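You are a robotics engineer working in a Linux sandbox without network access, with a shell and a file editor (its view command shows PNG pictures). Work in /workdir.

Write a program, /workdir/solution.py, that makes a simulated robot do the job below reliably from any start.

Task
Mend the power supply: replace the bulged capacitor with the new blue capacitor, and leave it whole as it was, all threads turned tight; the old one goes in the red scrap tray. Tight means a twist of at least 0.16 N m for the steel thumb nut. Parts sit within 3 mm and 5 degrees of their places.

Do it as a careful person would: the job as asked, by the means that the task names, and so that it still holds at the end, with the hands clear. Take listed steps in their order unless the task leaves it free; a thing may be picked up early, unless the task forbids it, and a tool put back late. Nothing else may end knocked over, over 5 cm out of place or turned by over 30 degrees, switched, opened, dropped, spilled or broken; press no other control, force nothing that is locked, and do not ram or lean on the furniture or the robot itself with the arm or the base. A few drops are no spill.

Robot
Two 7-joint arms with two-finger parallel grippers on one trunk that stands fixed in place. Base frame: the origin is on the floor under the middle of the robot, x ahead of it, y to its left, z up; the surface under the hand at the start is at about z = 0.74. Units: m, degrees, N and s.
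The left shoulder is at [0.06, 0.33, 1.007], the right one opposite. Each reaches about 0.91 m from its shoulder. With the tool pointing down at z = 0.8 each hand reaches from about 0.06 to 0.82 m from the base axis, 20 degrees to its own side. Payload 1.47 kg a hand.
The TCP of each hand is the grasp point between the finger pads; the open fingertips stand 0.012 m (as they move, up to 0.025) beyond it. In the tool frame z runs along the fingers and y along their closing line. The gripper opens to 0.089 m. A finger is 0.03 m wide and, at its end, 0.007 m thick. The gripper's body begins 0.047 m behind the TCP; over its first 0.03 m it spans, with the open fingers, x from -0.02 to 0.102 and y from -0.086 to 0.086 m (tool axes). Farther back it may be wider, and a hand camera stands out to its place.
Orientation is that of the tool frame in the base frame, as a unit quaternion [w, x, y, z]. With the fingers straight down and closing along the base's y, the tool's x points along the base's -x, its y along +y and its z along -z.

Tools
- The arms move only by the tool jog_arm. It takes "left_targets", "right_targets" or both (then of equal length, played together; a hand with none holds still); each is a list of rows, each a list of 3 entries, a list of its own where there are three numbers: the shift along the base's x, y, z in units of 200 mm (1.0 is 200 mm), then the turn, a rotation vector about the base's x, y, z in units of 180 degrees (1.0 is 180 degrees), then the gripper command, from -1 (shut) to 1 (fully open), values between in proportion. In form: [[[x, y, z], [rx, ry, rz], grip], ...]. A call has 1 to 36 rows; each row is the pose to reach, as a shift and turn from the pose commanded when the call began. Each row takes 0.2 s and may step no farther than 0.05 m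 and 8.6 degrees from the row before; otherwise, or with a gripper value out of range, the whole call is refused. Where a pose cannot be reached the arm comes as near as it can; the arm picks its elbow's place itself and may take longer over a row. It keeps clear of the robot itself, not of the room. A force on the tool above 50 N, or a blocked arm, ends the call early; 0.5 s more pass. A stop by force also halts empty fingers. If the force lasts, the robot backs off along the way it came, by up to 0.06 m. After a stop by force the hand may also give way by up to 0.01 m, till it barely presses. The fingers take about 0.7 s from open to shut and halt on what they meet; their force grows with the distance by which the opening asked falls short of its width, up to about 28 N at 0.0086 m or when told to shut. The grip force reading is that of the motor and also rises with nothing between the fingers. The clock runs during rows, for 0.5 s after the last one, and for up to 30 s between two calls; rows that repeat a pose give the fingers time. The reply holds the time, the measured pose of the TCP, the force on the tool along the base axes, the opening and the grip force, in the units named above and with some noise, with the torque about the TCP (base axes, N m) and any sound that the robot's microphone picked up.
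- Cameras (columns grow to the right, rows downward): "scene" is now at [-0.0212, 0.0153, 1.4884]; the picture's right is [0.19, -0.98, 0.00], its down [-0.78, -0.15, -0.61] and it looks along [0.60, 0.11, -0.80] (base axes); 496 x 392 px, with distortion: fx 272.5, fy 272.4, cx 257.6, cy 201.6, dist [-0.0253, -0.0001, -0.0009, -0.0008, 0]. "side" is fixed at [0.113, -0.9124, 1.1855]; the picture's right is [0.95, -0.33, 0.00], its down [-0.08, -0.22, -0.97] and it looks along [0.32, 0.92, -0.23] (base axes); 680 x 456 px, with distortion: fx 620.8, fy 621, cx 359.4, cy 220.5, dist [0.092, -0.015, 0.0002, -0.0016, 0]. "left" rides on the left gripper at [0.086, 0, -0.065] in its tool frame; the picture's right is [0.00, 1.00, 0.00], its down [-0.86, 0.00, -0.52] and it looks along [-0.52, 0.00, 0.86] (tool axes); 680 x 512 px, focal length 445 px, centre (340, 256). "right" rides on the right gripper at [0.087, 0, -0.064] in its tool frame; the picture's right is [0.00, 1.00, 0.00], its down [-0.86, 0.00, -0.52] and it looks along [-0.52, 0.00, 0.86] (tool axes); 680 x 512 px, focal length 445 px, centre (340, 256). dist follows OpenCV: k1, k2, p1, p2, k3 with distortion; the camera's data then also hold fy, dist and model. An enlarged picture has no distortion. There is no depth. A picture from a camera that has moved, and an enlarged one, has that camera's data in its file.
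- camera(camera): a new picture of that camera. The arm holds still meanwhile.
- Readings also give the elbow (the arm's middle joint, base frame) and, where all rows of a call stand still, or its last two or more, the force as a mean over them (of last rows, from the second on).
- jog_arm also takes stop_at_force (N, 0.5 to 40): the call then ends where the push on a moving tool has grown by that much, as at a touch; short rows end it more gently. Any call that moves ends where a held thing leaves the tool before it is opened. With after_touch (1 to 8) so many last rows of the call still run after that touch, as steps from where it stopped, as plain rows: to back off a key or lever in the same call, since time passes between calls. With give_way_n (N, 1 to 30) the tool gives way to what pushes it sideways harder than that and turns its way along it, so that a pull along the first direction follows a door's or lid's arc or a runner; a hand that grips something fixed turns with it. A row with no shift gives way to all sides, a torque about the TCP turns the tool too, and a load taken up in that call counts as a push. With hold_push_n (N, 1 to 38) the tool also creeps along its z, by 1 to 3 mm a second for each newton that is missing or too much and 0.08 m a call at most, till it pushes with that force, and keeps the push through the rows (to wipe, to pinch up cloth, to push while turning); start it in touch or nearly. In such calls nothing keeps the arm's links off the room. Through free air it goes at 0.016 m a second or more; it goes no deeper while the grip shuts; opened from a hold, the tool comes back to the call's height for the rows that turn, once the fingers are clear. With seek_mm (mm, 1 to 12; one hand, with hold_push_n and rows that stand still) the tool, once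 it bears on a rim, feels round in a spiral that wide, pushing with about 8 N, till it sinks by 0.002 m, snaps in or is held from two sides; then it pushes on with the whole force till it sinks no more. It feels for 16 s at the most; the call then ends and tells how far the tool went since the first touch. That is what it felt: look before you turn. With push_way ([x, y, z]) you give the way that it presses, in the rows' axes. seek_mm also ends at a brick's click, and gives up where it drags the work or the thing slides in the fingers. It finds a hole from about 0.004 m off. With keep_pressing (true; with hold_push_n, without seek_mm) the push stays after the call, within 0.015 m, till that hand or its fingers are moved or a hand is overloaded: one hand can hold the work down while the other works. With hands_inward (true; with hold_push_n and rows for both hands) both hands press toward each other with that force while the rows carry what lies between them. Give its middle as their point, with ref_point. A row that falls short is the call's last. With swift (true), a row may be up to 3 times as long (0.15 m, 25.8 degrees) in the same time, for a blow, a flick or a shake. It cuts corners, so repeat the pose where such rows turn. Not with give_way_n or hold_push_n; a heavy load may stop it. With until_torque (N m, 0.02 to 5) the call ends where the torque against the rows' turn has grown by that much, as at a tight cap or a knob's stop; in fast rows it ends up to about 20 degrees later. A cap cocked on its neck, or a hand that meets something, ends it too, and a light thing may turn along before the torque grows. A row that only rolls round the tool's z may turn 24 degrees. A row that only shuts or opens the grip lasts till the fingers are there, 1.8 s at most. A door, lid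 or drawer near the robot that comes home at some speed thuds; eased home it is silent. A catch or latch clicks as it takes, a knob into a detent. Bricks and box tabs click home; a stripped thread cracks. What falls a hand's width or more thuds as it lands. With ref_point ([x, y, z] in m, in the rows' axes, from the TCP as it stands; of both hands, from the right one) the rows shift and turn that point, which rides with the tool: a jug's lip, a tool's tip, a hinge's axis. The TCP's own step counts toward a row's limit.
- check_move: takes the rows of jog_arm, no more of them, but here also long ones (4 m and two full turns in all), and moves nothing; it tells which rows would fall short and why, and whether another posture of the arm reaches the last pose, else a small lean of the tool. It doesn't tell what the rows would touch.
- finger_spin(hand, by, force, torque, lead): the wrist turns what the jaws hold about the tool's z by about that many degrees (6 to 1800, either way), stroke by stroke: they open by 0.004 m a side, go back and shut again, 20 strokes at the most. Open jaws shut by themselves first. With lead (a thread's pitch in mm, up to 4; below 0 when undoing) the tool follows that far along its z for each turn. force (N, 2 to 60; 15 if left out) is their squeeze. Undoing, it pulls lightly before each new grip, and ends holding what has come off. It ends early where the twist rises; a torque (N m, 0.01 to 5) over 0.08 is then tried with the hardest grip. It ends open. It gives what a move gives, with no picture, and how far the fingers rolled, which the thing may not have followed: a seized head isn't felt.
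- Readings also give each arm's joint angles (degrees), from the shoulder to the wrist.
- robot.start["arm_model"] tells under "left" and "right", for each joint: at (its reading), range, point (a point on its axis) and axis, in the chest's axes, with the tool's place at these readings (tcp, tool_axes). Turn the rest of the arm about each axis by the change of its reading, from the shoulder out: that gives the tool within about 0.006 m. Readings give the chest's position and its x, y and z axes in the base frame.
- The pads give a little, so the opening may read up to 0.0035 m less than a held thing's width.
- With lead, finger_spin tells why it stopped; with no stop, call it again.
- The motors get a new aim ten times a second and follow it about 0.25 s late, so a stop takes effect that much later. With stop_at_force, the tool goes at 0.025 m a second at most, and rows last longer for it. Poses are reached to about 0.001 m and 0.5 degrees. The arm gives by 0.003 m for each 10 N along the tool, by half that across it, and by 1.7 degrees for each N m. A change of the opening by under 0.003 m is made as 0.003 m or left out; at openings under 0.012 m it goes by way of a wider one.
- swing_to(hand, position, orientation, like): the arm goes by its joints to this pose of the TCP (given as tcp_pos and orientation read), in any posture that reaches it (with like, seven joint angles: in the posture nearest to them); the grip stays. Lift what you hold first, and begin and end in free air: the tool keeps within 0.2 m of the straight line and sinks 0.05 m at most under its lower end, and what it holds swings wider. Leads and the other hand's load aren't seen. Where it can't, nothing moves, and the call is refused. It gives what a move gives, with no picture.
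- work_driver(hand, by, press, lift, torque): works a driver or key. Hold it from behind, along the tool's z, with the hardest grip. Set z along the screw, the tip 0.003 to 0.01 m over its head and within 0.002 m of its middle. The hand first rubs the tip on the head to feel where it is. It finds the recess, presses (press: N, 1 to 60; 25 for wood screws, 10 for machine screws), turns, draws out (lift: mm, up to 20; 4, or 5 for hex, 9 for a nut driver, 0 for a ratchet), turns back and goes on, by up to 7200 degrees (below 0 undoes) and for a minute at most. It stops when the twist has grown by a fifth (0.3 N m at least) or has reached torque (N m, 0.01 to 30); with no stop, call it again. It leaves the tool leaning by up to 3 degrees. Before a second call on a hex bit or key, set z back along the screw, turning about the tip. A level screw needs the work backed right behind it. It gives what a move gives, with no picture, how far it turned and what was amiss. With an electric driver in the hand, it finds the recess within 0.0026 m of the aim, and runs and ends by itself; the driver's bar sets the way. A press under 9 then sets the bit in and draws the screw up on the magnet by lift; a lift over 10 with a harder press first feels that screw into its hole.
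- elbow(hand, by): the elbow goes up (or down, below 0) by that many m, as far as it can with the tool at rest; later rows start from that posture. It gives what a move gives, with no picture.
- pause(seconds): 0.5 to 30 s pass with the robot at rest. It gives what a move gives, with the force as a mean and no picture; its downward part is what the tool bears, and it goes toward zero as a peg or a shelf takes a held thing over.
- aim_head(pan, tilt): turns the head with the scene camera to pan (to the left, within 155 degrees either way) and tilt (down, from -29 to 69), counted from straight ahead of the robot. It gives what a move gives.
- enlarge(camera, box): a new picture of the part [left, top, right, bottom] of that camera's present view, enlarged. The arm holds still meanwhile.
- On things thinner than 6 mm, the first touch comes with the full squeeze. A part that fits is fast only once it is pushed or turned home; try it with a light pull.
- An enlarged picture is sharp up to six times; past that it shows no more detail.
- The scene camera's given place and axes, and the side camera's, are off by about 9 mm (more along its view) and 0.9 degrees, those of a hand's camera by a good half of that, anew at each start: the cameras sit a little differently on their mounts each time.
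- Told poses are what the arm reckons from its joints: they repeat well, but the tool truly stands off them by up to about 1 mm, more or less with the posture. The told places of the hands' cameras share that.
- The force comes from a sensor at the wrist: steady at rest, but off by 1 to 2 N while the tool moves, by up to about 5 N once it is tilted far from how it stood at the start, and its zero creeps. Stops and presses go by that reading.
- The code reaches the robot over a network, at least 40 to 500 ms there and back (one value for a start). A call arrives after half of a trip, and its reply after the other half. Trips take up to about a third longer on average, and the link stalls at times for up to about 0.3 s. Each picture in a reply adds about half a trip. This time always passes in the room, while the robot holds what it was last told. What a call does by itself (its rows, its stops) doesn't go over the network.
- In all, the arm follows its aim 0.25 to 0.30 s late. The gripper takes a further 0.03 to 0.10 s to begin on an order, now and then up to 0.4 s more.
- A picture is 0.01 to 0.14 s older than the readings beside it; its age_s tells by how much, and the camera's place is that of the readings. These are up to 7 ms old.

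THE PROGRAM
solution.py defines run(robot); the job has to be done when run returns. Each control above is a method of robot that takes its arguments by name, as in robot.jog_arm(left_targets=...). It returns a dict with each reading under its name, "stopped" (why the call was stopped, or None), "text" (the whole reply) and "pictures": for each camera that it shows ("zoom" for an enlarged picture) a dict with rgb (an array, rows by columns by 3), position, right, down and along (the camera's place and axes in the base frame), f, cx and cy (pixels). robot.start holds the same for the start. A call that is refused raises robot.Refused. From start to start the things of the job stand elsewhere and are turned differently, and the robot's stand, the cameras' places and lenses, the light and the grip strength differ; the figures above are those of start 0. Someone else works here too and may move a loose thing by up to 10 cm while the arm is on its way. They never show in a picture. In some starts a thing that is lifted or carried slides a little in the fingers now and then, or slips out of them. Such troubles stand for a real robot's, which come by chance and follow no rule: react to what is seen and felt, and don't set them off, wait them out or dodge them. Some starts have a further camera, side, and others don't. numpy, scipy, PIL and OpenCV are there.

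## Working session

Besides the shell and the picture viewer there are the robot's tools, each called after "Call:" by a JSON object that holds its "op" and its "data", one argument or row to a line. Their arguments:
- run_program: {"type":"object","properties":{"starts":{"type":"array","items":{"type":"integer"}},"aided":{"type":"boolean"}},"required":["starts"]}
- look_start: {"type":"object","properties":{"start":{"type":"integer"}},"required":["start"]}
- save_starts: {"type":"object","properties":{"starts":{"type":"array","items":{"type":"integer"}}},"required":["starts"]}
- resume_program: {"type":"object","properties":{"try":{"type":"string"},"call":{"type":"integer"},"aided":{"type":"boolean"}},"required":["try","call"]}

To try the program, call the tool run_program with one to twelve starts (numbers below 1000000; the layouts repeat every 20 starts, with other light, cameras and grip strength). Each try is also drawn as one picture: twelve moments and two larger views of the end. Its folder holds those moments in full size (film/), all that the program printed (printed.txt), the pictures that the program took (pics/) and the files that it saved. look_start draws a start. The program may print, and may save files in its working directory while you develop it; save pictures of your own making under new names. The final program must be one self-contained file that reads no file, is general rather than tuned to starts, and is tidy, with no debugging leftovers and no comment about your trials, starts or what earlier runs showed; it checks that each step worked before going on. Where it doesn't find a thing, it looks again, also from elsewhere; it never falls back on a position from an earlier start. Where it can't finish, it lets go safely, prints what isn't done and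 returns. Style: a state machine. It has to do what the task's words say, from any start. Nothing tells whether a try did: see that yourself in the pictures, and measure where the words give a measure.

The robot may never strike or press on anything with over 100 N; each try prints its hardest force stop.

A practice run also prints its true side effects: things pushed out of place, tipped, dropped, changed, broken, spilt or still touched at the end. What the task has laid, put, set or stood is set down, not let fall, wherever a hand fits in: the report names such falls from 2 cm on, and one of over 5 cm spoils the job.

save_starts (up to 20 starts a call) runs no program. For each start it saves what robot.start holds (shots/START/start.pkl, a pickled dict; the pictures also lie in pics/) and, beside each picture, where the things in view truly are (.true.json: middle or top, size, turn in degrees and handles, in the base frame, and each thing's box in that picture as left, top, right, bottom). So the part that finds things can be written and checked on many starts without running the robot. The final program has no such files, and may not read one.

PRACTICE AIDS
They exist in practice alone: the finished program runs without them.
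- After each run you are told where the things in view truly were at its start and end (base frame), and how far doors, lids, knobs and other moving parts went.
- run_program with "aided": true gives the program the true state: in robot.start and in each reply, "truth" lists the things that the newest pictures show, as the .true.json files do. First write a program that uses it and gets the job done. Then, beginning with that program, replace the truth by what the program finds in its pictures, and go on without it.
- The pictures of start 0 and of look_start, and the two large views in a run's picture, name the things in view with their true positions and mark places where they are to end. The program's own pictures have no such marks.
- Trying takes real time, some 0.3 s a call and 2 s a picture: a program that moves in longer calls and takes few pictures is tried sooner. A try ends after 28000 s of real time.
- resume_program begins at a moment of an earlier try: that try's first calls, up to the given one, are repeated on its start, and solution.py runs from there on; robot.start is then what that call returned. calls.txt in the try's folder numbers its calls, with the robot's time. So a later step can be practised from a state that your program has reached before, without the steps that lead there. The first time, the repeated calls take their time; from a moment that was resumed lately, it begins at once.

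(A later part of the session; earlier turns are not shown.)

Call:
{"op": "resume_program", "data": {
  "try": "022_start0",
  "call": 105,
  "aided": true
}}

```text
start 0: the program ran to its end; ended at 871 s after 276 calls; force stops 0; side effects: none; picture: runs/030_start0/film.png
truly, at the start (base frame, m): green capacitor cover middle [0.545, 0.165, 0.821], turned -90.0 degrees; blue capacitor middle [0.457, 0.005, 0.753], turned -39.0 degrees; steel thumb nut middle [0.545, 0.247, 0.858], turned -90.0 degrees; steel thumb nut middle [0.545, 0.083, 0.858], turned -90.0 degrees; red scrap tray top [0.424, 0.287, 0.744], turned -81.0 degrees; small plywood block middle [0.55, -0.04, 0.749], turned -90.0 degrees; red scrap tray middle [0.424, 0.287, 0.754], turned -81.0 degrees; power supply chassis middle [0.59, 0.165, 0.8], turned -90.0 degrees
truly, at the end (base frame, m): aluminium clamp bar middle [0.545, 0.164, 0.841], turned 90.0 degrees; red insulating strip middle [0.477, 0.15, 0.757], turned -91.0 degrees; green capacitor cover middle [0.412, 0.086, 0.77], turned -90.0 degrees; blue capacitor middle [0.545, 0.211, 0.811], turned -90.0 degrees; blue capacitor middle [0.545, 0.165, 0.81], turned -89.0 degrees; blue capacitor middle [0.545, 0.119, 0.811], turned -90.0 degrees; steel thumb nut middle [0.355, -0.188, 0.747], turned -19.0 degrees; steel thumb nut middle [0.629, -0.015, 0.747], turned -106.0 degrees; bulged capacitor middle [0.426, 0.287, 0.771], turned -80.0 degrees; red scrap tray top [0.424, 0.288, 0.744], turned -81.0 degrees; red scrap tray middle [0.424, 0.288, 0.754], turned -81.0 degrees
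112 DROP insulating strip (array([ 0.149, -0.073,  0.742]), 2, 0)
112 park: 
142 park: the left arm fell short of its goal
144 park: the left arm fell short of its goal
146 park: the left arm fell short of its goal
167 DROP clamp bar (array([-0.02 , -0.087,  0.762]), 4, 12)
167 park: 
237 DROP clamp bar (array([ 0.033, -0.09 ,  0.743]), -1, 0)
237 put_on: 
273 DROP clamp bar (array([ 0.051, -0.059,  0.825]), -50, 14)
273 put_on: 
291 DROP clamp bar (array([ 0.073, -0.067,  0.826]), -56, 14)
291 park: 
340 DROP insulating strip (array([ 0.015, -0.069,  0.757]), -1, 171)
340 put_on: 
355 drag_out: no hand can get at the insulating strip
358 drag_out: no hand can get at the insulating strip
361 drag_out: no hand can get at the insulating strip
364 drag_out: no hand can get at the insulating strip
367 drag_out: no hand can get at the insulating strip
370 drag_out: no hand can get at the insulating strip
373 drag_out: no hand can get at the insulating strip
376 drag_out: no hand can get at the insulating strip
379 drag_out: no hand can get at the insulating strip
381 Not done: the cover is not in its place; the insulating strip is not in its place; the left thumb nut is not in its place; the right thumb nut is not in its place; the left thumb nut is not known to be tight; the right thumb nut is not known to be tight
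```

```bash
cd /workdir && cat src/10_head.py src/20_arm.py
```

```text
"""Replace the bulged capacitor of the power supply and close the supply up again.

Lengths are in m, angles in degrees, places in the robot's base frame. The sizes below describe the parts
and the gripper; where things stand is always taken from the cameras.
"""
import itertools
import math
from collections import Counter
from dataclasses import dataclass
from enum import Enum, auto

import cv2
import numpy as np
from scipy import ndimage
from scipy.optimize import least_squares
from scipy.spatial.transform import Rotation

BENCH_Z = 0.74
TRAY_FLOOR_Z = BENCH_Z + 0.004
DECK_Z = BENCH_Z + 0.051
CAP_TOP_Z = BENCH_Z + 0.098
COVER_TOP_Z = BENCH_Z + 0.111
STUD_TIP_Z = BENCH_Z + 0.120
NUT_TOP_Z = BENCH_Z + 0.125
STUD_SPAN, SOCKET_PITCH, HOLE_RADIUS = 0.164, 0.046, 0.004
CAP_RADIUS, CAP_LENGTH, CAP_DISC_RADIUS = 0.0135, 0.054, 0.0104
PLUG_RADIUS, PLUG_LENGTH = 0.0065, 0.010
NUT_RADIUS, NUT_HEIGHT, NUT_BORE_RADIUS, THREAD_PITCH = 0.01176, 0.014, 0.003, 0.001
TIGHT, SURELY_TIGHT, WELL_TIGHT = 0.16, 0.18, 0.23

JAW_OPEN = 0.0888
HOVER = 0.065
UP = np.array([0.0, 0.0, 1.0])


class Trouble(Exception):
    """A step did not work; the state machine decides what follows."""


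# ---------------------------------------------------------------- geometry

def heading(angle):
    return np.array([math.cos(math.radians(angle)), math.sin(math.radians(angle)), 0.0])


def bearing(vector):
    return math.degrees(math.atan2(vector[1], vector[0]))


def wrap(angle, period=360.0):
    return (angle + period / 2) % period - period / 2


def turn(vector):
    """Rotation matrix of a rotation vector given in degrees."""
    return Rotation.from_rotvec(np.asarray(vector, float), degrees=True).as_matrix()


def turn_between(start, end):
    """Rotation vector in degrees that takes one set of axes to another."""
    return Rotation.from_matrix(end @ start.T).as_rotvec(degrees=True)


def at_height(point, z):
    return np.array([point[0], point[1], z])


def flat_distance(a, b):
    return math.hypot(a[0] - b[0], a[1] - b[1])


@dataclass(frozen=True, eq=False)
class Pose:
    """A frame: its origin and its axes as columns."""
    pos: np.ndarray
    axes: np.ndarray

    @staticmethod
    def level(pos, yaw=0.0):
        return Pose(np.asarray(pos, float), turn(UP * yaw))

    @property
    def yaw(self):
        return bearing(self.axes[:, 0])

    def outer(self, points):
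        """Points given in this frame, in the base frame."""
        return np.asarray(points, float) @ self.axes.T + self.pos

    def inner(self, points):
        """Points given in the base frame, in this frame."""
        return (np.asarray(points, float) - self.pos) @ self.axes

    def __matmul__(self, other):
        return Pose(self.outer(other.pos), self.axes @ other.axes)

    def inverse(self):
        return Pose(self.inner(np.zeros(3)), self.axes.T)

    def moved(self, shift=(0, 0, 0), rotation=(0, 0, 0)):
        return Pose(self.pos + shift, turn(rotation) @ self.axes)

    def at(self, z):
        return Pose(at_height(self.pos, z), self.axes)

    def near(self, other, distance, angle):
        return np.linalg.norm(self.pos - other.pos) < distance and np.linalg.norm(turn_between(self.axes, other.axes)) < angle


def line(start, end, step):
    """Poses after start, straight to a point."""
    count = math.ceil(np.linalg.norm(end - start.pos) / step)
    return [start.moved((end - start.pos) * t) for t in np.linspace(0, 1, count + 1)[1:]]


def screw(start, centre, angle, swing, lead=THREAD_PITCH):
    """Poses from start round the vertical through centre, rising as on a right-hand thread."""
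    angles = np.linspace(0, angle, math.ceil(abs(angle) / swing) + 1)
    return [Pose(centre + turn(UP * a) @ (start.pos - centre) + UP * lead * a / 360, turn(UP * a) @ start.axes) for a in angles]


def tool_axes(yaw, pitch=0.0):
    """Fingers down with the camera behind them as seen along yaw; pitch lifts the camera."""
    return turn(UP * yaw) @ turn([0, pitch, 0]) @ np.diag([-1.0, 1.0, -1.0])


def split_axes(axes):
    """Split a tool orientation into a yaw and the lean (a level rotation vector) that follows it."""
    normal = np.cross(-UP, axes[:, 2])
    lean = normal / max(np.linalg.norm(normal), 1e-9) * math.degrees(math.acos(np.clip(-axes[2, 2], -1, 1)))
    return bearing(-(turn(-lean) @ axes)[:, 0]), lean


def circle(radius, z=0.0, x=0.0, count=32):
    angles = np.linspace(0, 2 * math.pi, count, endpoint=False)
    return np.stack([x + radius * np.cos(angles), radius * np.sin(angles), np.full(count, z)], axis=1)


def oblong(length, width, z=0.0, corner=0.0):
    """The outline of a level rectangle, with its corners cut back by corner."""
    points = [[x * (length / 2 - corner * cut), y * (width / 2 - corner * (1 - cut)), z]
              for x, y in ((1, 1), (-1, 1), (-1, -1), (1, -1)) for cut in ((0, 1)[::x * y] if corner else (0,))]
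    return np.array(points)


def lattice(xs, ys, zs):
    return np.array(list(itertools.product(xs, ys, zs)), float)


def tip_length(width):
    """How far the fingertips stand beyond the TCP at this opening."""
    return math.sqrt(0.055 ** 2 - (width / 2 - 0.009) ** 2) - 0.0299


def finger_points(width, side):
    """Outline of one finger and its links in the tool frame, from the tip back."""
    gap, tip = width / 2, tip_length(width)
    finger = [(0.015, gap + depth, tip - back) for back, thick in ((0, 0.007), (0.01, 0.013), (0.026, 0.013), (0.042, 0.015))
              for depth in (0, thick)]
    links = [(0.011, gap + 0.015 + t * (min(0.036, 0.071 - gap)), (tip - 0.040) * (1 - t) - 0.048 * t) for t in (0.3, 0.65, 1)]
    return np.array([(x * across, side * y, z) for x, y, z in finger + links for across in (-1, 0, 1)])


HAND_BODY = np.vstack([lattice((-0.026, 0, 0.026), np.linspace(-0.052, 0.052, 5), (-0.047,)),
                       lattice((-0.038, 0.038), np.linspace(-0.052, 0.052, 5), (-0.08, -0.115, -0.15)),
                       lattice((-0.057,), (-0.017, 0.017), (-0.084, -0.12)),
                       lattice((0.05, 0.08, 0.109), (-0.022, 0, 0.022), (-0.064, -0.10)),
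                       lattice((-0.05, 0.05), (-0.05, 0.05), (-0.19, -0.24, -0.29))])


def hand_points(width):
    """Points on the surface of the whole hand in the tool frame: fingers, body, camera and wrist."""
    return np.vstack([finger_points(width, 1), finger_points(width, -1), HAND_BODY])


# ---------------------------------------------------------------- the robot

class Link:
    """Passes calls to the robot and keeps its latest readings."""

    def __init__(self, robot):
        self.robot = robot
        self.readings = robot.start

    def call(self, name, **arguments):
        try:
            reply = getattr(self.robot, name)(**arguments)
        except self.robot.Refused as refusal:
            raise Trouble(f"{name} was refused: {refusal}") from refusal
        if "left_tcp_pos" in reply:
            self.readings = reply
        return reply


class Arm:
    STRETCH, WRIST_OFFSET, WRIST_TO_TCP = 0.649, 0.076, 0.247

    def __init__(self, link, side):
        self.link, self.side = link, side
        self.sign = 1 if side == "left" else -1
        start = link.robot.start
        self.shoulder = np.array(start["chest position"]) + start["arm_model"][side]["point"][0]
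        self.opening = JAW_OPEN
        self.load_width = None
        self.mount = np.zeros(6)
        self.supply = None
        self.aim, self.samples = self.pose, 1.0

    def reading(self, name):
        return np.array(self.link.readings[f"{self.side}_{name}"], float)

    @property
    def pose(self):
        return Pose(self.reading("tcp_pos"), Rotation.from_quat(np.roll(self.reading("orientation"), -1)).as_matrix())

    @property
    def width(self):
        return float(self.reading("gripper_width"))

    @property
    def support(self):
        """The upward force on the tool."""
        return float(self.reading("force")[2])

    @property
    def loaded(self):
        return self.load_width is not None and self.width > max(self.load_width - 0.007, 0.002)

    @property
    def rest_pose(self):
        place = self.shoulder + [0.27, 0.11 * self.sign, 0.07]
        return Pose(place, tool_axes(self.easy_yaw(place)))

    def easy_yaw(self, point):
        """The yaw that leaves the last joint in the middle of its range over this point."""
        return bearing(point - self.shoulder) + 180

    def wrist_angle(self, pose):
        """About how far the last joint stands from its middle in this pose (counter-clockwise from above)."""
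        return wrap(split_axes(pose.axes)[0] - self.easy_yaw(pose.outer([0, 0, -self.WRIST_TO_TCP])))

    def spare_reach(self, pose):
        """How much farther the arm could stretch in this pose."""
        inward, along = self.shoulder - pose.outer([0, 0, -self.WRIST_TO_TCP]), pose.axes[:, 2]
        across = at_height(inward, 0.0) - along * (at_height(inward, 0.0) @ along)
        return self.STRETCH - np.linalg.norm(inward - self.WRIST_OFFSET * across / np.linalg.norm(across))

    def strain(self, pose, lift=0.0):
        """How awkward a pose is, also when raised by lift; infinite where the arm should not go."""
        spare = min(self.spare_reach(pose), self.spare_reach(pose.moved(UP * lift)))
        wrist, middle = abs(self.wrist_angle(pose)), pose.outer([0, 0, -self.WRIST_TO_TCP])
        if (spare < 0.01 or wrist > 150 or flat_distance(middle, self.shoulder) < 0.24 or middle[0] < 0.22
                or middle[1] * self.sign < -0.25):
            return math.inf
        return max(0.0, 0.08 - spare) * 15 + max(0.0, wrist - 100) / 60

    def way_to(self, pose):
        """A small cost for the way from the present pose."""
        now = self.pose
        swing = abs(self.wrist_angle(pose) - self.wrist_angle(now))
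        return 0.5 * flat_distance(now.pos, pose.pos) + min(swing, 40) / 150 + swing / 1000

    def drawn_in(self, pose):
        """The pose, moved toward the shoulder as far as it takes to reach it."""
        for _ in range(3):
            pose = pose.moved(heading(self.easy_yaw(pose.pos)) * max(0.0, 0.015 - self.spare_reach(pose)))
        return pose

    def route(self, start, end, step=0.04, swing=8.0):
        """Poses after start up to end, turning the way that keeps the last joint in its range."""
        (yaw0, lean0), (yaw1, lean1) = split_axes(start.axes), split_axes(end.axes)
        joint = self.sign * self.reading("joint angles")[6]
        wanted = self.wrist_angle(end) - joint + wrap(self.easy_yaw(end.pos) - self.easy_yaw(start.pos))
        spin = wanted + wrap(yaw1 - yaw0 - wanted)
        count = math.ceil(max(np.linalg.norm(end.pos - start.pos) / step, 1e-6,
                              math.hypot(spin, 1.3 * np.linalg.norm(lean1 - lean0)) / swing))
        return [Pose(start.pos + (end.pos - start.pos) * t, turn(lean0 + (lean1 - lean0) * t) @ tool_axes(yaw0 + spin * t))
                for t in np.linspace(0, 1, count + 1)[1:]]

    def follow(self, path, **options):
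        """Go from the present aim through poses. Tells whether a stop that was asked for ended the way."""
        grip = float(np.clip(2 * self.opening / JAW_OPEN - 1, -1, 1))
        for first in range(0, len(path), 36):
            origin, rows, last = self.aim, [], np.zeros(3)
            for pose in path[first:first + 36]:
                rotation = turn_between(origin.axes, pose.axes)
                if np.linalg.norm(rotation - last) > 180:
                    rotation *= 1 - 360 / np.linalg.norm(rotation)
                rows.append([((pose.pos - origin.pos) / 0.2).tolist(), (rotation / 180).tolist(), grip])
                last = rotation
            stopped = self.link.call("jog_arm", **{f"{self.side}_targets": rows}, **options)["stopped"]
            self.reckon(pose, bool(stopped) or "hold_push_n" in options)
            if self.load_width is not None and not self.loaded:
                raise Trouble(f"the load left the {self.side} hand")
            if stopped and not {"stop_at_force", "until_torque", "seek_mm"} & set(options):
                raise Trouble(f"the {self.side} arm was stopped: {stopped}")
            if stopped:
                return True
        return False

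    def reckon(self, aim, cut_short):
        """Keep track of the pose that the arm aims at. Every move ends a little off it, so readings are averaged."""
        pose = self.pose
        if cut_short or not pose.near(aim, 0.0035, 1.5):
            aim, self.samples = pose, 0.5
        elif aim is not self.aim and np.linalg.norm(self.reading("force")) < 2.5:
            self.samples = min(self.samples + 1, 5)
            aim = aim.moved((pose.pos - aim.pos) / self.samples, turn_between(aim.axes, pose.axes) / self.samples)
        self.aim = aim

    def rise(self, height, step=0.02):
        self.follow(line(self.aim, self.aim.pos + UP * height, step))

    def feel(self, goal, gentle=0.008, force=3.0):
        """Line up with a pose and go straight down or up to it, the last stretch slowly. Tells whether it met something."""
        for _ in range(2):
            start = goal.at(self.aim.pos[2])
            way = goal.pos - start.pos
            turning_point = start.moved(way * max(0.0, 1 - gentle / max(np.linalg.norm(way), 1e-6)))
            path = self.route(self.aim, start, step=0.02) + line(start, turning_point.pos, 0.02) + line(turning_point, goal.pos, 0.0012)
            if not self.follow(path, stop_at_force=force):
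                return False
            if abs(goal.pos[2] - self.pose.pos[2]) < gentle + 0.001:
                break
        return True

    def press(self, force, rows=4, **options):
        """Push straight down with a force."""
        self.follow([self.aim] * rows, hold_push_n=force, push_way=(-UP).tolist(), **options)

    def raise_elbow(self):
        """Bring the elbow back over the line from shoulder to wrist, where the joints have most room."""
        if abs(self.reading("joint angles")[2]) > 15:
            self.link.call("elbow", hand=self.side, by=0.2)
            self.reckon(self.pose, True)

    def jaws(self, opening):
        self.opening, self.load_width = opening, None
        self.follow([self.aim])

    def squeeze(self, least, most):
        """Shut the jaws on a thing whose width lies in this range."""
        self.jaws(0.0)
        if not max(least - 0.005, 0.002) < self.width < most + 0.003:
            raise Trouble(f"the {self.side} jaws stand at {self.width * 1000:.0f} mm, not at {most * 1000:.0f}")

    def look(self, at_load=False):
        """Take a picture. For one of the load the arm first comes to rest; otherwise the fingers are masked out."""
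        if at_load:
            self.link.call("pause", seconds=0.5)
        data = self.link.call("camera", camera=self.side)["pictures"][self.side]
        return Picture(data, self.mount, [self.pose.outer(finger_points(self.width, side)) for side in (1, -1) if not at_load])
```

```bash
cd /workdir && cat src/30_picture.py src/35_shapes.py src/40_calib.py src/45_find.py
```

```text
# ---------------------------------------------------------------- pictures

def paint(hue, spread, saturation):
    """Make a test that rates pixels from 0 to 1 for having this colour."""
    def rate(rgb):
        hsv = cv2.cvtColor(np.ascontiguousarray(rgb, np.float32) / 255, cv2.COLOR_RGB2HSV)
        near = 1 - (np.abs(wrap(hsv[..., 0] - hue)) - spread) / 6
        return np.clip(np.minimum(near, (hsv[..., 1] - saturation) / 0.08), 0, 1)
    return rate


GREEN, RED, BLUE = paint(138, 38, 0.1), paint(6, 12, 0.42), paint(229, 11, 0.42)
WOOD, BROWN, YELLOW = paint(35, 12, 0.28), paint(24, 16, 0.2), paint(47, 10, 0.55)


@dataclass(eq=False)
class Shape:
    """How a thing looks: convex solids and flat rims about the middle of its top, its colour, its symmetry."""
    solids: list
    rims: list
    colour: object = None
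    period: float = 0.0
    least_merit: float = 0.55

    @property
    def size(self):
        return max(np.linalg.norm(solid, axis=1).max() for solid in self.solids)

    def silhouettes(self, pose, eye):
        """For each solid, the corners on its outline as seen from eye."""
        return [solid[cv2.convexHull(np.float32(cast(pose.outer(solid), eye, pose.pos[2]) - pose.pos[:2]),
                                     returnPoints=False)[:, 0]] for solid in self.solids]

    def edges(self, pose, eye, spacing):
        """Points on the edges that show from eye, in the thing's frame, and their normals as cast on its level."""
        outlines = self.silhouettes(pose, eye)
        hulls = [np.float32(cast(pose.outer(line), eye, pose.pos[2]) - pose.pos[:2]) for line in outlines]
        points, onward = [], []
        for index, line in enumerate(outlines + (self.rims if pose.inner(eye)[2] > 0 else [])):
            others = [hull for other, hull in enumerate(hulls) if index < len(hulls) and other != index]
            for a, b in zip(line, np.roll(line, -1, axis=0)):
                count = math.ceil(np.linalg.norm(b - a) / spacing)
                middle = cast(pose.outer((a + b) / 2), eye, pose.pos[2]) - pose.pos[:2]
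                if all(cv2.pointPolygonTest(hull, tuple(middle), False) < 0 for hull in others):
                    points += [a + (b - a) * (i + 0.5) / count for i in range(count)]
                    onward += [(b - a) / np.linalg.norm(b - a) * 1e-4] * count
        points = np.array(points)
        along = cast(pose.outer(points + onward), eye, pose.pos[2]) - cast(pose.outer(points), eye, pose.pos[2])
        return points, along[:, ::-1] * [1, -1] / np.maximum(np.linalg.norm(along, axis=1, keepdims=True), 1e-12)


def cast(points, eye, z):
    """Where the lines of sight from eye through the points meet the level z."""
    rays = np.asarray(points) - eye
    return eye[:2] + rays[..., :2] * ((z - eye[2]) / np.minimum(rays[..., 2:], -1e-3))


@dataclass
class Sighting:
    """A fitted pose, the share of its edges that the picture bears out, the share in view, the share with its colour."""
    shape: Shape
    pose: Pose
    support: float
    seen: float
    tint: float

    @property
    def merit(self):
        return self.support * min(self.seen / 0.4, 1) * min(self.tint / 0.25, 1)

    @property
    def sure(self):
        return self.merit > self.shape.least_merit


class Picture:
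    """A picture and its camera; mount is the measured error of the told camera pose, in the camera's axes.

    What lies in the blinds is ignored, and so is what a screen of known things hides.
    """

    def __init__(self, data, mount=np.zeros(6), blinds=()):
        self.data, self.screen = data, None
        self.rgb = cv2.GaussianBlur(data["rgb"].astype(np.float32), (0, 0), 0.8)
        self.remount(mount)
        self.clear = np.pad(np.ones(np.array(self.rgb.shape[:2]) - 6, np.float32), 3)
        for blind in blinds:
            cv2.fillConvexPoly(self.clear, cv2.convexHull(np.int32(self.project(blind).clip(-9999, 9999))), 0)
        self.clear = cv2.erode(self.clear, np.ones((7, 7)))

    def remount(self, mount):
        told = np.array([self.data["right"], self.data["down"], self.data["along"]], float).T
        self.eye = np.array(self.data["position"], float) + told @ mount[:3]
        self.axes = told @ turn(mount[3:])

    def project(self, points):
        """Pixels (column, row) of points given as an array [..., 3]."""
        local = (np.asarray(points) - self.eye) @ self.axes
        depth = np.maximum(local[..., 2], 1e-4)
        x, y = local[..., 0] / depth, local[..., 1] / depth
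        if "dist" in self.data:
            k1, k2, p1, p2, k3 = self.data["dist"]
            r = np.minimum(x * x + y * y, 3.0)
            gain = 1 + k1 * r + k2 * r ** 2 + k3 * r ** 3
            x, y = (x * gain + 2 * p1 * x * y + p2 * (r + 2 * x * x),
                    y * gain + p1 * (r + 2 * y * y) + 2 * p2 * x * y)
        return np.stack([self.data["cx"] + self.data["f"] * x,
                         self.data["cy"] + self.data.get("fy", self.data["f"]) * y], axis=-1)

    def grain(self, points):
        """The size of a pixel at the points."""
        return np.maximum((np.asarray(points) - self.eye) @ self.axes[:, 2], 0.02) / self.data["f"]

    def sample(self, points, blur=0.0):
        """Colours at a two-dimensional array of points, and whether each of them is in plain view."""
        pixels = np.float32(self.project(points).clip(-9999, 9999))
        rgb = cv2.GaussianBlur(self.rgb, (0, 0), blur) if blur > 0.5 else self.rgb
        return (cv2.remap(rgb, pixels, None, cv2.INTER_LINEAR, borderMode=cv2.BORDER_REPLICATE),
                cv2.remap(self.clear, pixels, None, cv2.INTER_NEAREST))

    def plan(self, frame, half, pitch):
        """The picture laid on a frame's plane, 2 * half + 1 cells square, with x along the columns."""
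        steps = np.arange(-half, half + 1) * pitch
        cells = np.stack([*np.meshgrid(steps, steps), np.zeros((len(steps), len(steps)))], axis=-1)
        return self.sample(frame.outer(cells), 0.4 * pitch / self.grain(frame.pos))

    def scan(self, shape, guess, radius, swing, allowed=None, count=1, coarse=0.0):
        """The poses within radius and swing of the guess whose outline and colour match best, each after its score."""
        size = shape.size
        pitch = max(min(size / 24, 0.002, radius / 12) if shape.period else 0.0008, radius / 200, 0.7 * self.grain(guess.pos), coarse)
        arm, reach = math.ceil(1.25 * size / pitch) + 4, math.ceil(radius / pitch)
        rgb, clear = self.plan(Pose.level(guess.pos), arm + reach, pitch)
        dx, dy = (ndimage.gaussian_filter(np.sqrt(rgb), (1, 1, 0), order=order) for order in ((0, 1, 0), (1, 0, 0)))
        weight = cv2.erode(clear, np.ones((3, 3))) / ((dx * dx + dy * dy).sum(2) + 0.01)
        tint = (shape.colour(rgb) - 0.3) * clear if shape.colour else 0 * clear
        field = np.float32(np.stack([(dx * dx - dy * dy).sum(2) * weight, 2 * (dx * dy).sum(2) * weight, tint], axis=-1))
        offsets = np.stack(np.meshgrid(*[np.arange(-reach, reach + 1) * pitch] * 2, [0.0]), axis=-1)[:, :, 0]
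        swing = min(swing, shape.period / 2)
        poses = [guess.moved(rotation=UP * yaw)
                 for yaw in np.linspace(-swing, swing, 2 * math.ceil(math.radians(swing) * size / pitch / 2) + 1)]
        scores = np.array([cv2.matchTemplate(field, self.stencil(shape, pose, arm, pitch), cv2.TM_CCORR) for pose in poses])
        best = scores.max(axis=0)
        peaks = np.argwhere(best == ndimage.maximum_filter(best, 7))
        peaks = peaks[np.argsort(-best[tuple(peaks.T)])[:60]]
        peaks = (peaks[allowed(guess.pos + offsets[tuple(peaks.T)])] if allowed else peaks)[:count]
        return [(best[row, column], poses[scores[:, row, column].argmax()].moved(offsets[row, column])) for row, column in peaks]

    def find(self, shape, guess, radius, swing=0, allowed=None, **options):
        """The sighting near the guess that the picture bears out best."""
        def within(places):
            near = np.linalg.norm(places - guess.pos, axis=-1) < radius + 0.002
            return near & allowed(places) if allowed else near

        tile = 2 * radius if shape.period else min(2 * radius, np.linalg.norm(guess.pos - self.eye) / 4)
        steps = np.arange(-round(radius / tile - 0.01), round(radius / tile - 0.01) + 1) * tile
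        peaks = [peak for shift in lattice(steps, steps, (0,)) if np.linalg.norm(shift) < radius + 0.7 * tile
                 for peak in self.scan(shape, guess.moved(shift), tile / 2, swing, within, count=4)]
        poses = [pose for _, pose in sorted(peaks, key=lambda peak: -peak[0])[:2 if radius < 0.03 else 4]]
        if shape.period and radius > 0.03:
            poses = [self.scan(shape, pose, 0.015, 8)[0][1] for pose in poses]
        return max((self.fit(shape, pose, **options) for pose in poses or [guess]), key=lambda sighting: sighting.merit)

    def find_askew(self, other, shape, centre, radius):
        """Sightings of a plate at any height and tilt, from this and another picture of the same place."""
        def settle(picture, pose, **options):
            return picture.fit(shape, pose, (16, 10, 6, 3, 2), free_height=True, tilts=pose.axes.T[:2], **options)

        singles = []
        for picture in (self, other):
            peaks = [peak for z in BENCH_Z + np.arange(0.005, 0.13, 0.025)
                     for peak in picture.scan(shape, Pose.level(at_height(centre, z)), radius, 180, count=3, coarse=0.003)]
            singles += [settle(picture, pose) for _, pose in sorted(peaks, key=lambda peak: -peak[0])[:8]]
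        return [settle(self, single.pose, also=[other]) for single in sorted(singles, key=lambda single: -single.merit)[:10]]

    def stencil(self, shape, pose, arm, pitch):
        """What scan expects of a pose: the direction of its edges, and its colour inside them but not around."""
        def cells(points):
            flat = cast(pose.outer(points), self.eye, pose.pos[2]) - pose.pos[:2]
            return np.int32(np.round(flat / pitch + arm))

        stencil = np.zeros((2 * arm + 1, 2 * arm + 1, 3), np.float32)
        points, normals = shape.edges(pose, self.eye, pitch)
        (columns, rows), (nx, ny) = cells(points).clip(0, 2 * arm).T, normals.T
        np.add.at(stencil[..., :2], (rows, columns), np.stack([nx * nx - ny * ny, 2 * nx * ny], axis=1) / len(points))
        inside = np.zeros(stencil.shape[:2], np.uint8)
        cv2.fillConvexPoly(inside, cells(shape.silhouettes(pose, self.eye)[0]), 1)
        around = cv2.dilate(inside, np.ones((9, 9))) - inside
        stencil[..., 2] = inside / inside.sum() - 0.5 * around / max(around.sum(), 1)
        return stencil

    def fit(self, shape, pose, reaches=(5, 3, 2), free_height=False, tilts=(), also=()):
        """Draw a pose onto the nearest edges, here and in the pictures of also.

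        reaches are the half widths of the search in pixels, tilts the axes about which the pose may tip.
        """
        pivots = np.array([UP * (shape.period > 0), *tilts])
        for reach in reaches:
            matches = [EdgeMatch(picture, shape, pose, reach) for picture in (self, *also)]

            def shifted(change):
                return pose.moved(change[:3] * [0.001, 0.001, 0.001 * free_height], change[3:] @ pivots)

            def misfit(change):
                trial = shifted(change)
                return np.concatenate([*(match.weight * match.errors(trial) for match in matches), 0.05 * change])

            pose = shifted(least_squares(misfit, np.zeros(3 + len(pivots)), loss="cauchy", f_scale=reach / 4, max_nfev=12).x)
        borne_out, seen, total = sum(match.counts(pose) for match in matches)
        body = shape.solids[0]
        inside = (body + np.roll(body, 1, axis=0) + body.mean(axis=0)) / 3
        tint = max(picture.share(shape.colour, pose, inside) for picture in (self, *also)) if shape.colour else 1.0
        return Sighting(shape, pose, math.sqrt((borne_out / np.maximum(seen, 1)).prod()), (seen / total).min(), tint)

    def share(self, colour, pose, points):
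        """How much of what shows of these points of a frame has the colour."""
        rgb, clear = self.sample(pose.outer(points)[None])
        return float((colour(rgb) * clear).sum() / max(clear.sum(), 1))


class EdgeMatch:
    """The edges of a shape in some pose, each point with the strongest change of colour within reach pixels of it."""

    def __init__(self, picture, shape, pose, reach):
        self.eye, self.level = picture.eye, pose.pos[2]
        self.points, self.normals = shape.edges(pose, self.eye, min(shape.size / 16, 0.002))
        flat = cast(pose.outer(self.points), self.eye, self.level)
        spots, across = np.insert(flat, 2, self.level, axis=1), np.insert(self.normals, 2, 0, axis=1)
        self.grain = np.maximum(picture.grain(spots), min(reach, 5) * 1e-4)
        steps = np.arange(-reach - 1, reach + 1.1, 0.5)
        lines = spots[:, None] + np.outer(self.grain, steps)[..., None] * across[:, None]
        along = (np.cross(across, UP) * self.grain[:, None])[:, None]
        samples = [picture.sample(lines + along * side) for side in (-1.5, 0, 1.5)]
        profile, self.seen = sum(rgb for rgb, _ in samples) / 3, samples[1][1].min(axis=1) > 0
        if picture.screen:
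            self.seen &= picture.screen.shows(pose.outer(self.points), self.eye)
        contrast = np.linalg.norm(profile[:, 2:] - profile[:, :-2], axis=2)
        peak = 1 + (contrast * np.exp(-(steps[1:-1] / reach) ** 2 / 2))[:, 1:-1].argmax(axis=1)
        before, top, after = (contrast[np.arange(len(peak)), peak + side] for side in (-1, 0, 1))
        offset = steps[1:-1][peak] + 0.25 * np.clip((before - after) / np.minimum(before - 2 * top + after, -1e-6), -2, 2)
        self.found = flat + self.normals * (offset * self.grain)[:, None]
        self.weight = self.seen * np.clip(top / 8, 0, 1)

    def errors(self, pose):
        """By how many pixels each point of a pose misses the edge found for it."""
        return ((cast(pose.outer(self.points), self.eye, self.level) - self.found) * self.normals).sum(axis=1) / self.grain

    def counts(self, pose):
        """How many points are borne out, in view and there at all; each for the edges across and along the shape."""
        lengthwise = (self.normals @ heading(pose.yaw)[:2]) ** 2
        kinds = [self.weight * (np.abs(self.errors(pose)) < 1.2), self.seen, np.ones(len(self.seen))]
        return np.array(kinds) @ np.array([lengthwise, 1 - lengthwise]).T



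def slab(length, width, height, colour=None, holes=(), period=180, corner=0.0):
    top = oblong(length, width, corner=corner)
    return Shape([np.vstack([top, top - UP * height])], [top, *holes], colour, period)


def can(top, colour=None):
    """A capacitor whose sleeve ends at top: lying, it is known by its colour; standing, by its bare metal disc."""
    body = [circle(CAP_DISC_RADIUS + 0.0015, top), circle(CAP_RADIUS, top - 0.002), circle(CAP_RADIUS, PLUG_LENGTH - CAP_LENGTH + 0.001)]
    plug = [circle(PLUG_RADIUS, PLUG_LENGTH - CAP_LENGTH), circle(PLUG_RADIUS, -CAP_LENGTH)]
    return Shape([np.vstack(body), np.vstack(plug)], [] if colour else [circle(CAP_DISC_RADIUS, top)], colour, 360 if colour else 0)


STUD_HOLES = [circle(HOLE_RADIUS, x=side * STUD_SPAN / 2, count=24) for side in (-1, 1)]
HOLE = Shape([circle(HOLE_RADIUS, count=24)], [])
COVER = slab(0.2, 0.056, 0.06, GREEN, STUD_HOLES)
STRIP = slab(0.19, 0.047, 0.004, RED, STUD_HOLES)
BAR = slab(0.184, 0.028, 0.006, None, STUD_HOLES)
PLATES = COVER, STRIP, BAR
TRAY = slab(0.1265, 0.0965, 0.028, RED, corner=0.003)
BLOCK = slab(0.07, 0.07, 0.018, WOOD, [circle(0.007)], period=90)
NUT = Shape([np.vstack([circle(NUT_RADIUS), circle(NUT_RADIUS, -NUT_HEIGHT)])],
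            [circle(NUT_RADIUS), circle(NUT_BORE_RADIUS)], least_merit=0.62)
NEW_CAP, LYING_NEW_CAP = can(0.0), can(0.0, BLUE)
OLD_CAP, LYING_OLD_CAP = can(-0.0035), can(-0.0035, BROWN)
LYING = turn([90, 0, 0])


def stud_places(supply, z):
    return supply.at(z).outer([[-STUD_SPAN / 2, 0, 0], [STUD_SPAN / 2, 0, 0]])


def adjust_mount(pictures, supply):
    """Find the error of a hand camera's told pose, and the supply's frame, from the nuts in several pictures.

    The first picture has to show the whole cover, whose long edges give the supply's yaw.
    """
    mount = np.zeros(6)
    for radius in (0.025, 0.004):
        marks = []
        for picture in pictures:
            picture.remount(mount)
            for index, place in enumerate(stud_places(supply, NUT_TOP_Z)):
                if picture.sample(place[None, None])[1].all():
                    nut = picture.find(NUT, Pose.level(place), radius, free_height=True)
                    if nut.sure and nut.seen > 0.7:
                        marks.append((picture, index, picture.project(nut.pose.pos)))
        if len(marks) < 5:
            raise Trouble("the nuts did not show in enough pictures")

        def unpack(values):
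            return values[:6] * ([0.001] * 3 + [1] * 3), supply.moved([values[6] / 1000, values[7] / 1000, 0], UP * values[8])

        def misfit(values):
            trial_mount, trial_supply = unpack(values)
            errors = [values[:3] / 15, values[3:6] / 2]
            for picture, index, pixel in marks:
                picture.remount(trial_mount)
                errors.append(picture.project(stud_places(trial_supply, NUT_TOP_Z)[index]) - pixel)
            return np.concatenate(errors)

        result = least_squares(misfit, least_squares(misfit, np.zeros(9), loss="soft_l1").x, loss="cauchy")
        mount, supply = unpack(result.x)
    pictures[0].remount(mount)
    skew = wrap(pictures[0].fit(COVER, supply.at(COVER_TOP_Z)).pose.yaw - supply.yaw)
    best_known = stud_places(supply, 0.0)[Counter(index for _, index, _ in marks).most_common(1)[0][0]]
    return mount, screw(supply, best_known, skew, 90, lead=0)[-1]


def bench_edge(picture, supply, outward, across):
    """How far the bench goes on from the supply's middle: the first step in colour that runs right across."""
    distances = np.arange(0.16, 0.6, 0.003)
    rgb, clear = picture.sample(at_height(supply.pos, BENCH_Z) + distances[:, None, None] * outward
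                                + np.linspace(*across, 40)[:, None] * np.cross(UP, outward))
    steps = np.linalg.norm(np.log(rgb[4:] + 8) - np.log(rgb[:-4] + 8), axis=2) + (1 - clear[4:])
    crossing = np.quantile(steps, 0.35, axis=1)
    first = int(np.argmax(crossing > min(0.2, crossing.max() / 2)))
    return distances[2 + first + int(crossing[first:first + 5].argmax())]


def cross_pose(picture, cap):
    """An upright capacitor's pose as the cross on its top gives it, turned by as little as fits; None in glare."""
    pitch, arm, reach = 0.0002, 32, 12
    grey = picture.plan(cap, arm + reach, pitch)[0].mean(axis=2)
    darkness = np.float32(np.log((cv2.morphologyEx(grey, cv2.MORPH_CLOSE, np.ones((9, 9))) + 5) / (grey + 5)))
    x, y = np.meshgrid(*[np.arange(-arm, arm + 1)] * 2)
    angles, scores = np.arange(-45, 45, 0.5), []
    for cos, sin, _ in map(heading, angles + 45):
        lines = np.exp(-np.minimum(abs(x * cos + y * sin), abs(x * sin - y * cos)) ** 2 / 2) * (np.hypot(x, y) < arm)
        scores.append(cv2.matchTemplate(darkness, np.float32(lines), cv2.TM_CCOEFF_NORMED))
    index, row, column = np.unravel_index(np.argmax(scores), np.shape(scores))
    if scores[index][row, column] < 0.45:
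        return None
    return cap @ Pose.level([(column - reach) * pitch, (row - reach) * pitch, 0], angles[index])


def stripe_pose(picture, cap):
    """An upright capacitor's pose with x toward its stripe, which lies between two arms of the cross; None in glare."""
    cap = cross_pose(picture, cap)
    if cap is None:
        return None
    sides = [cap @ Pose.level([0, 0, -0.0004], angle) for angle in (0, 90, 180, 270)]
    paleness = [np.median(picture.sample(side.outer(lattice((0.0112, 0.0118), np.linspace(-0.002, 0.002, 7), (0,)))[None])[0][..., 0])
                for side in sides]
    return sides[int(np.argmax(paleness))].at(cap.pos[2]) if max(paleness) > 1.5 * sorted(paleness)[-2] else None
```

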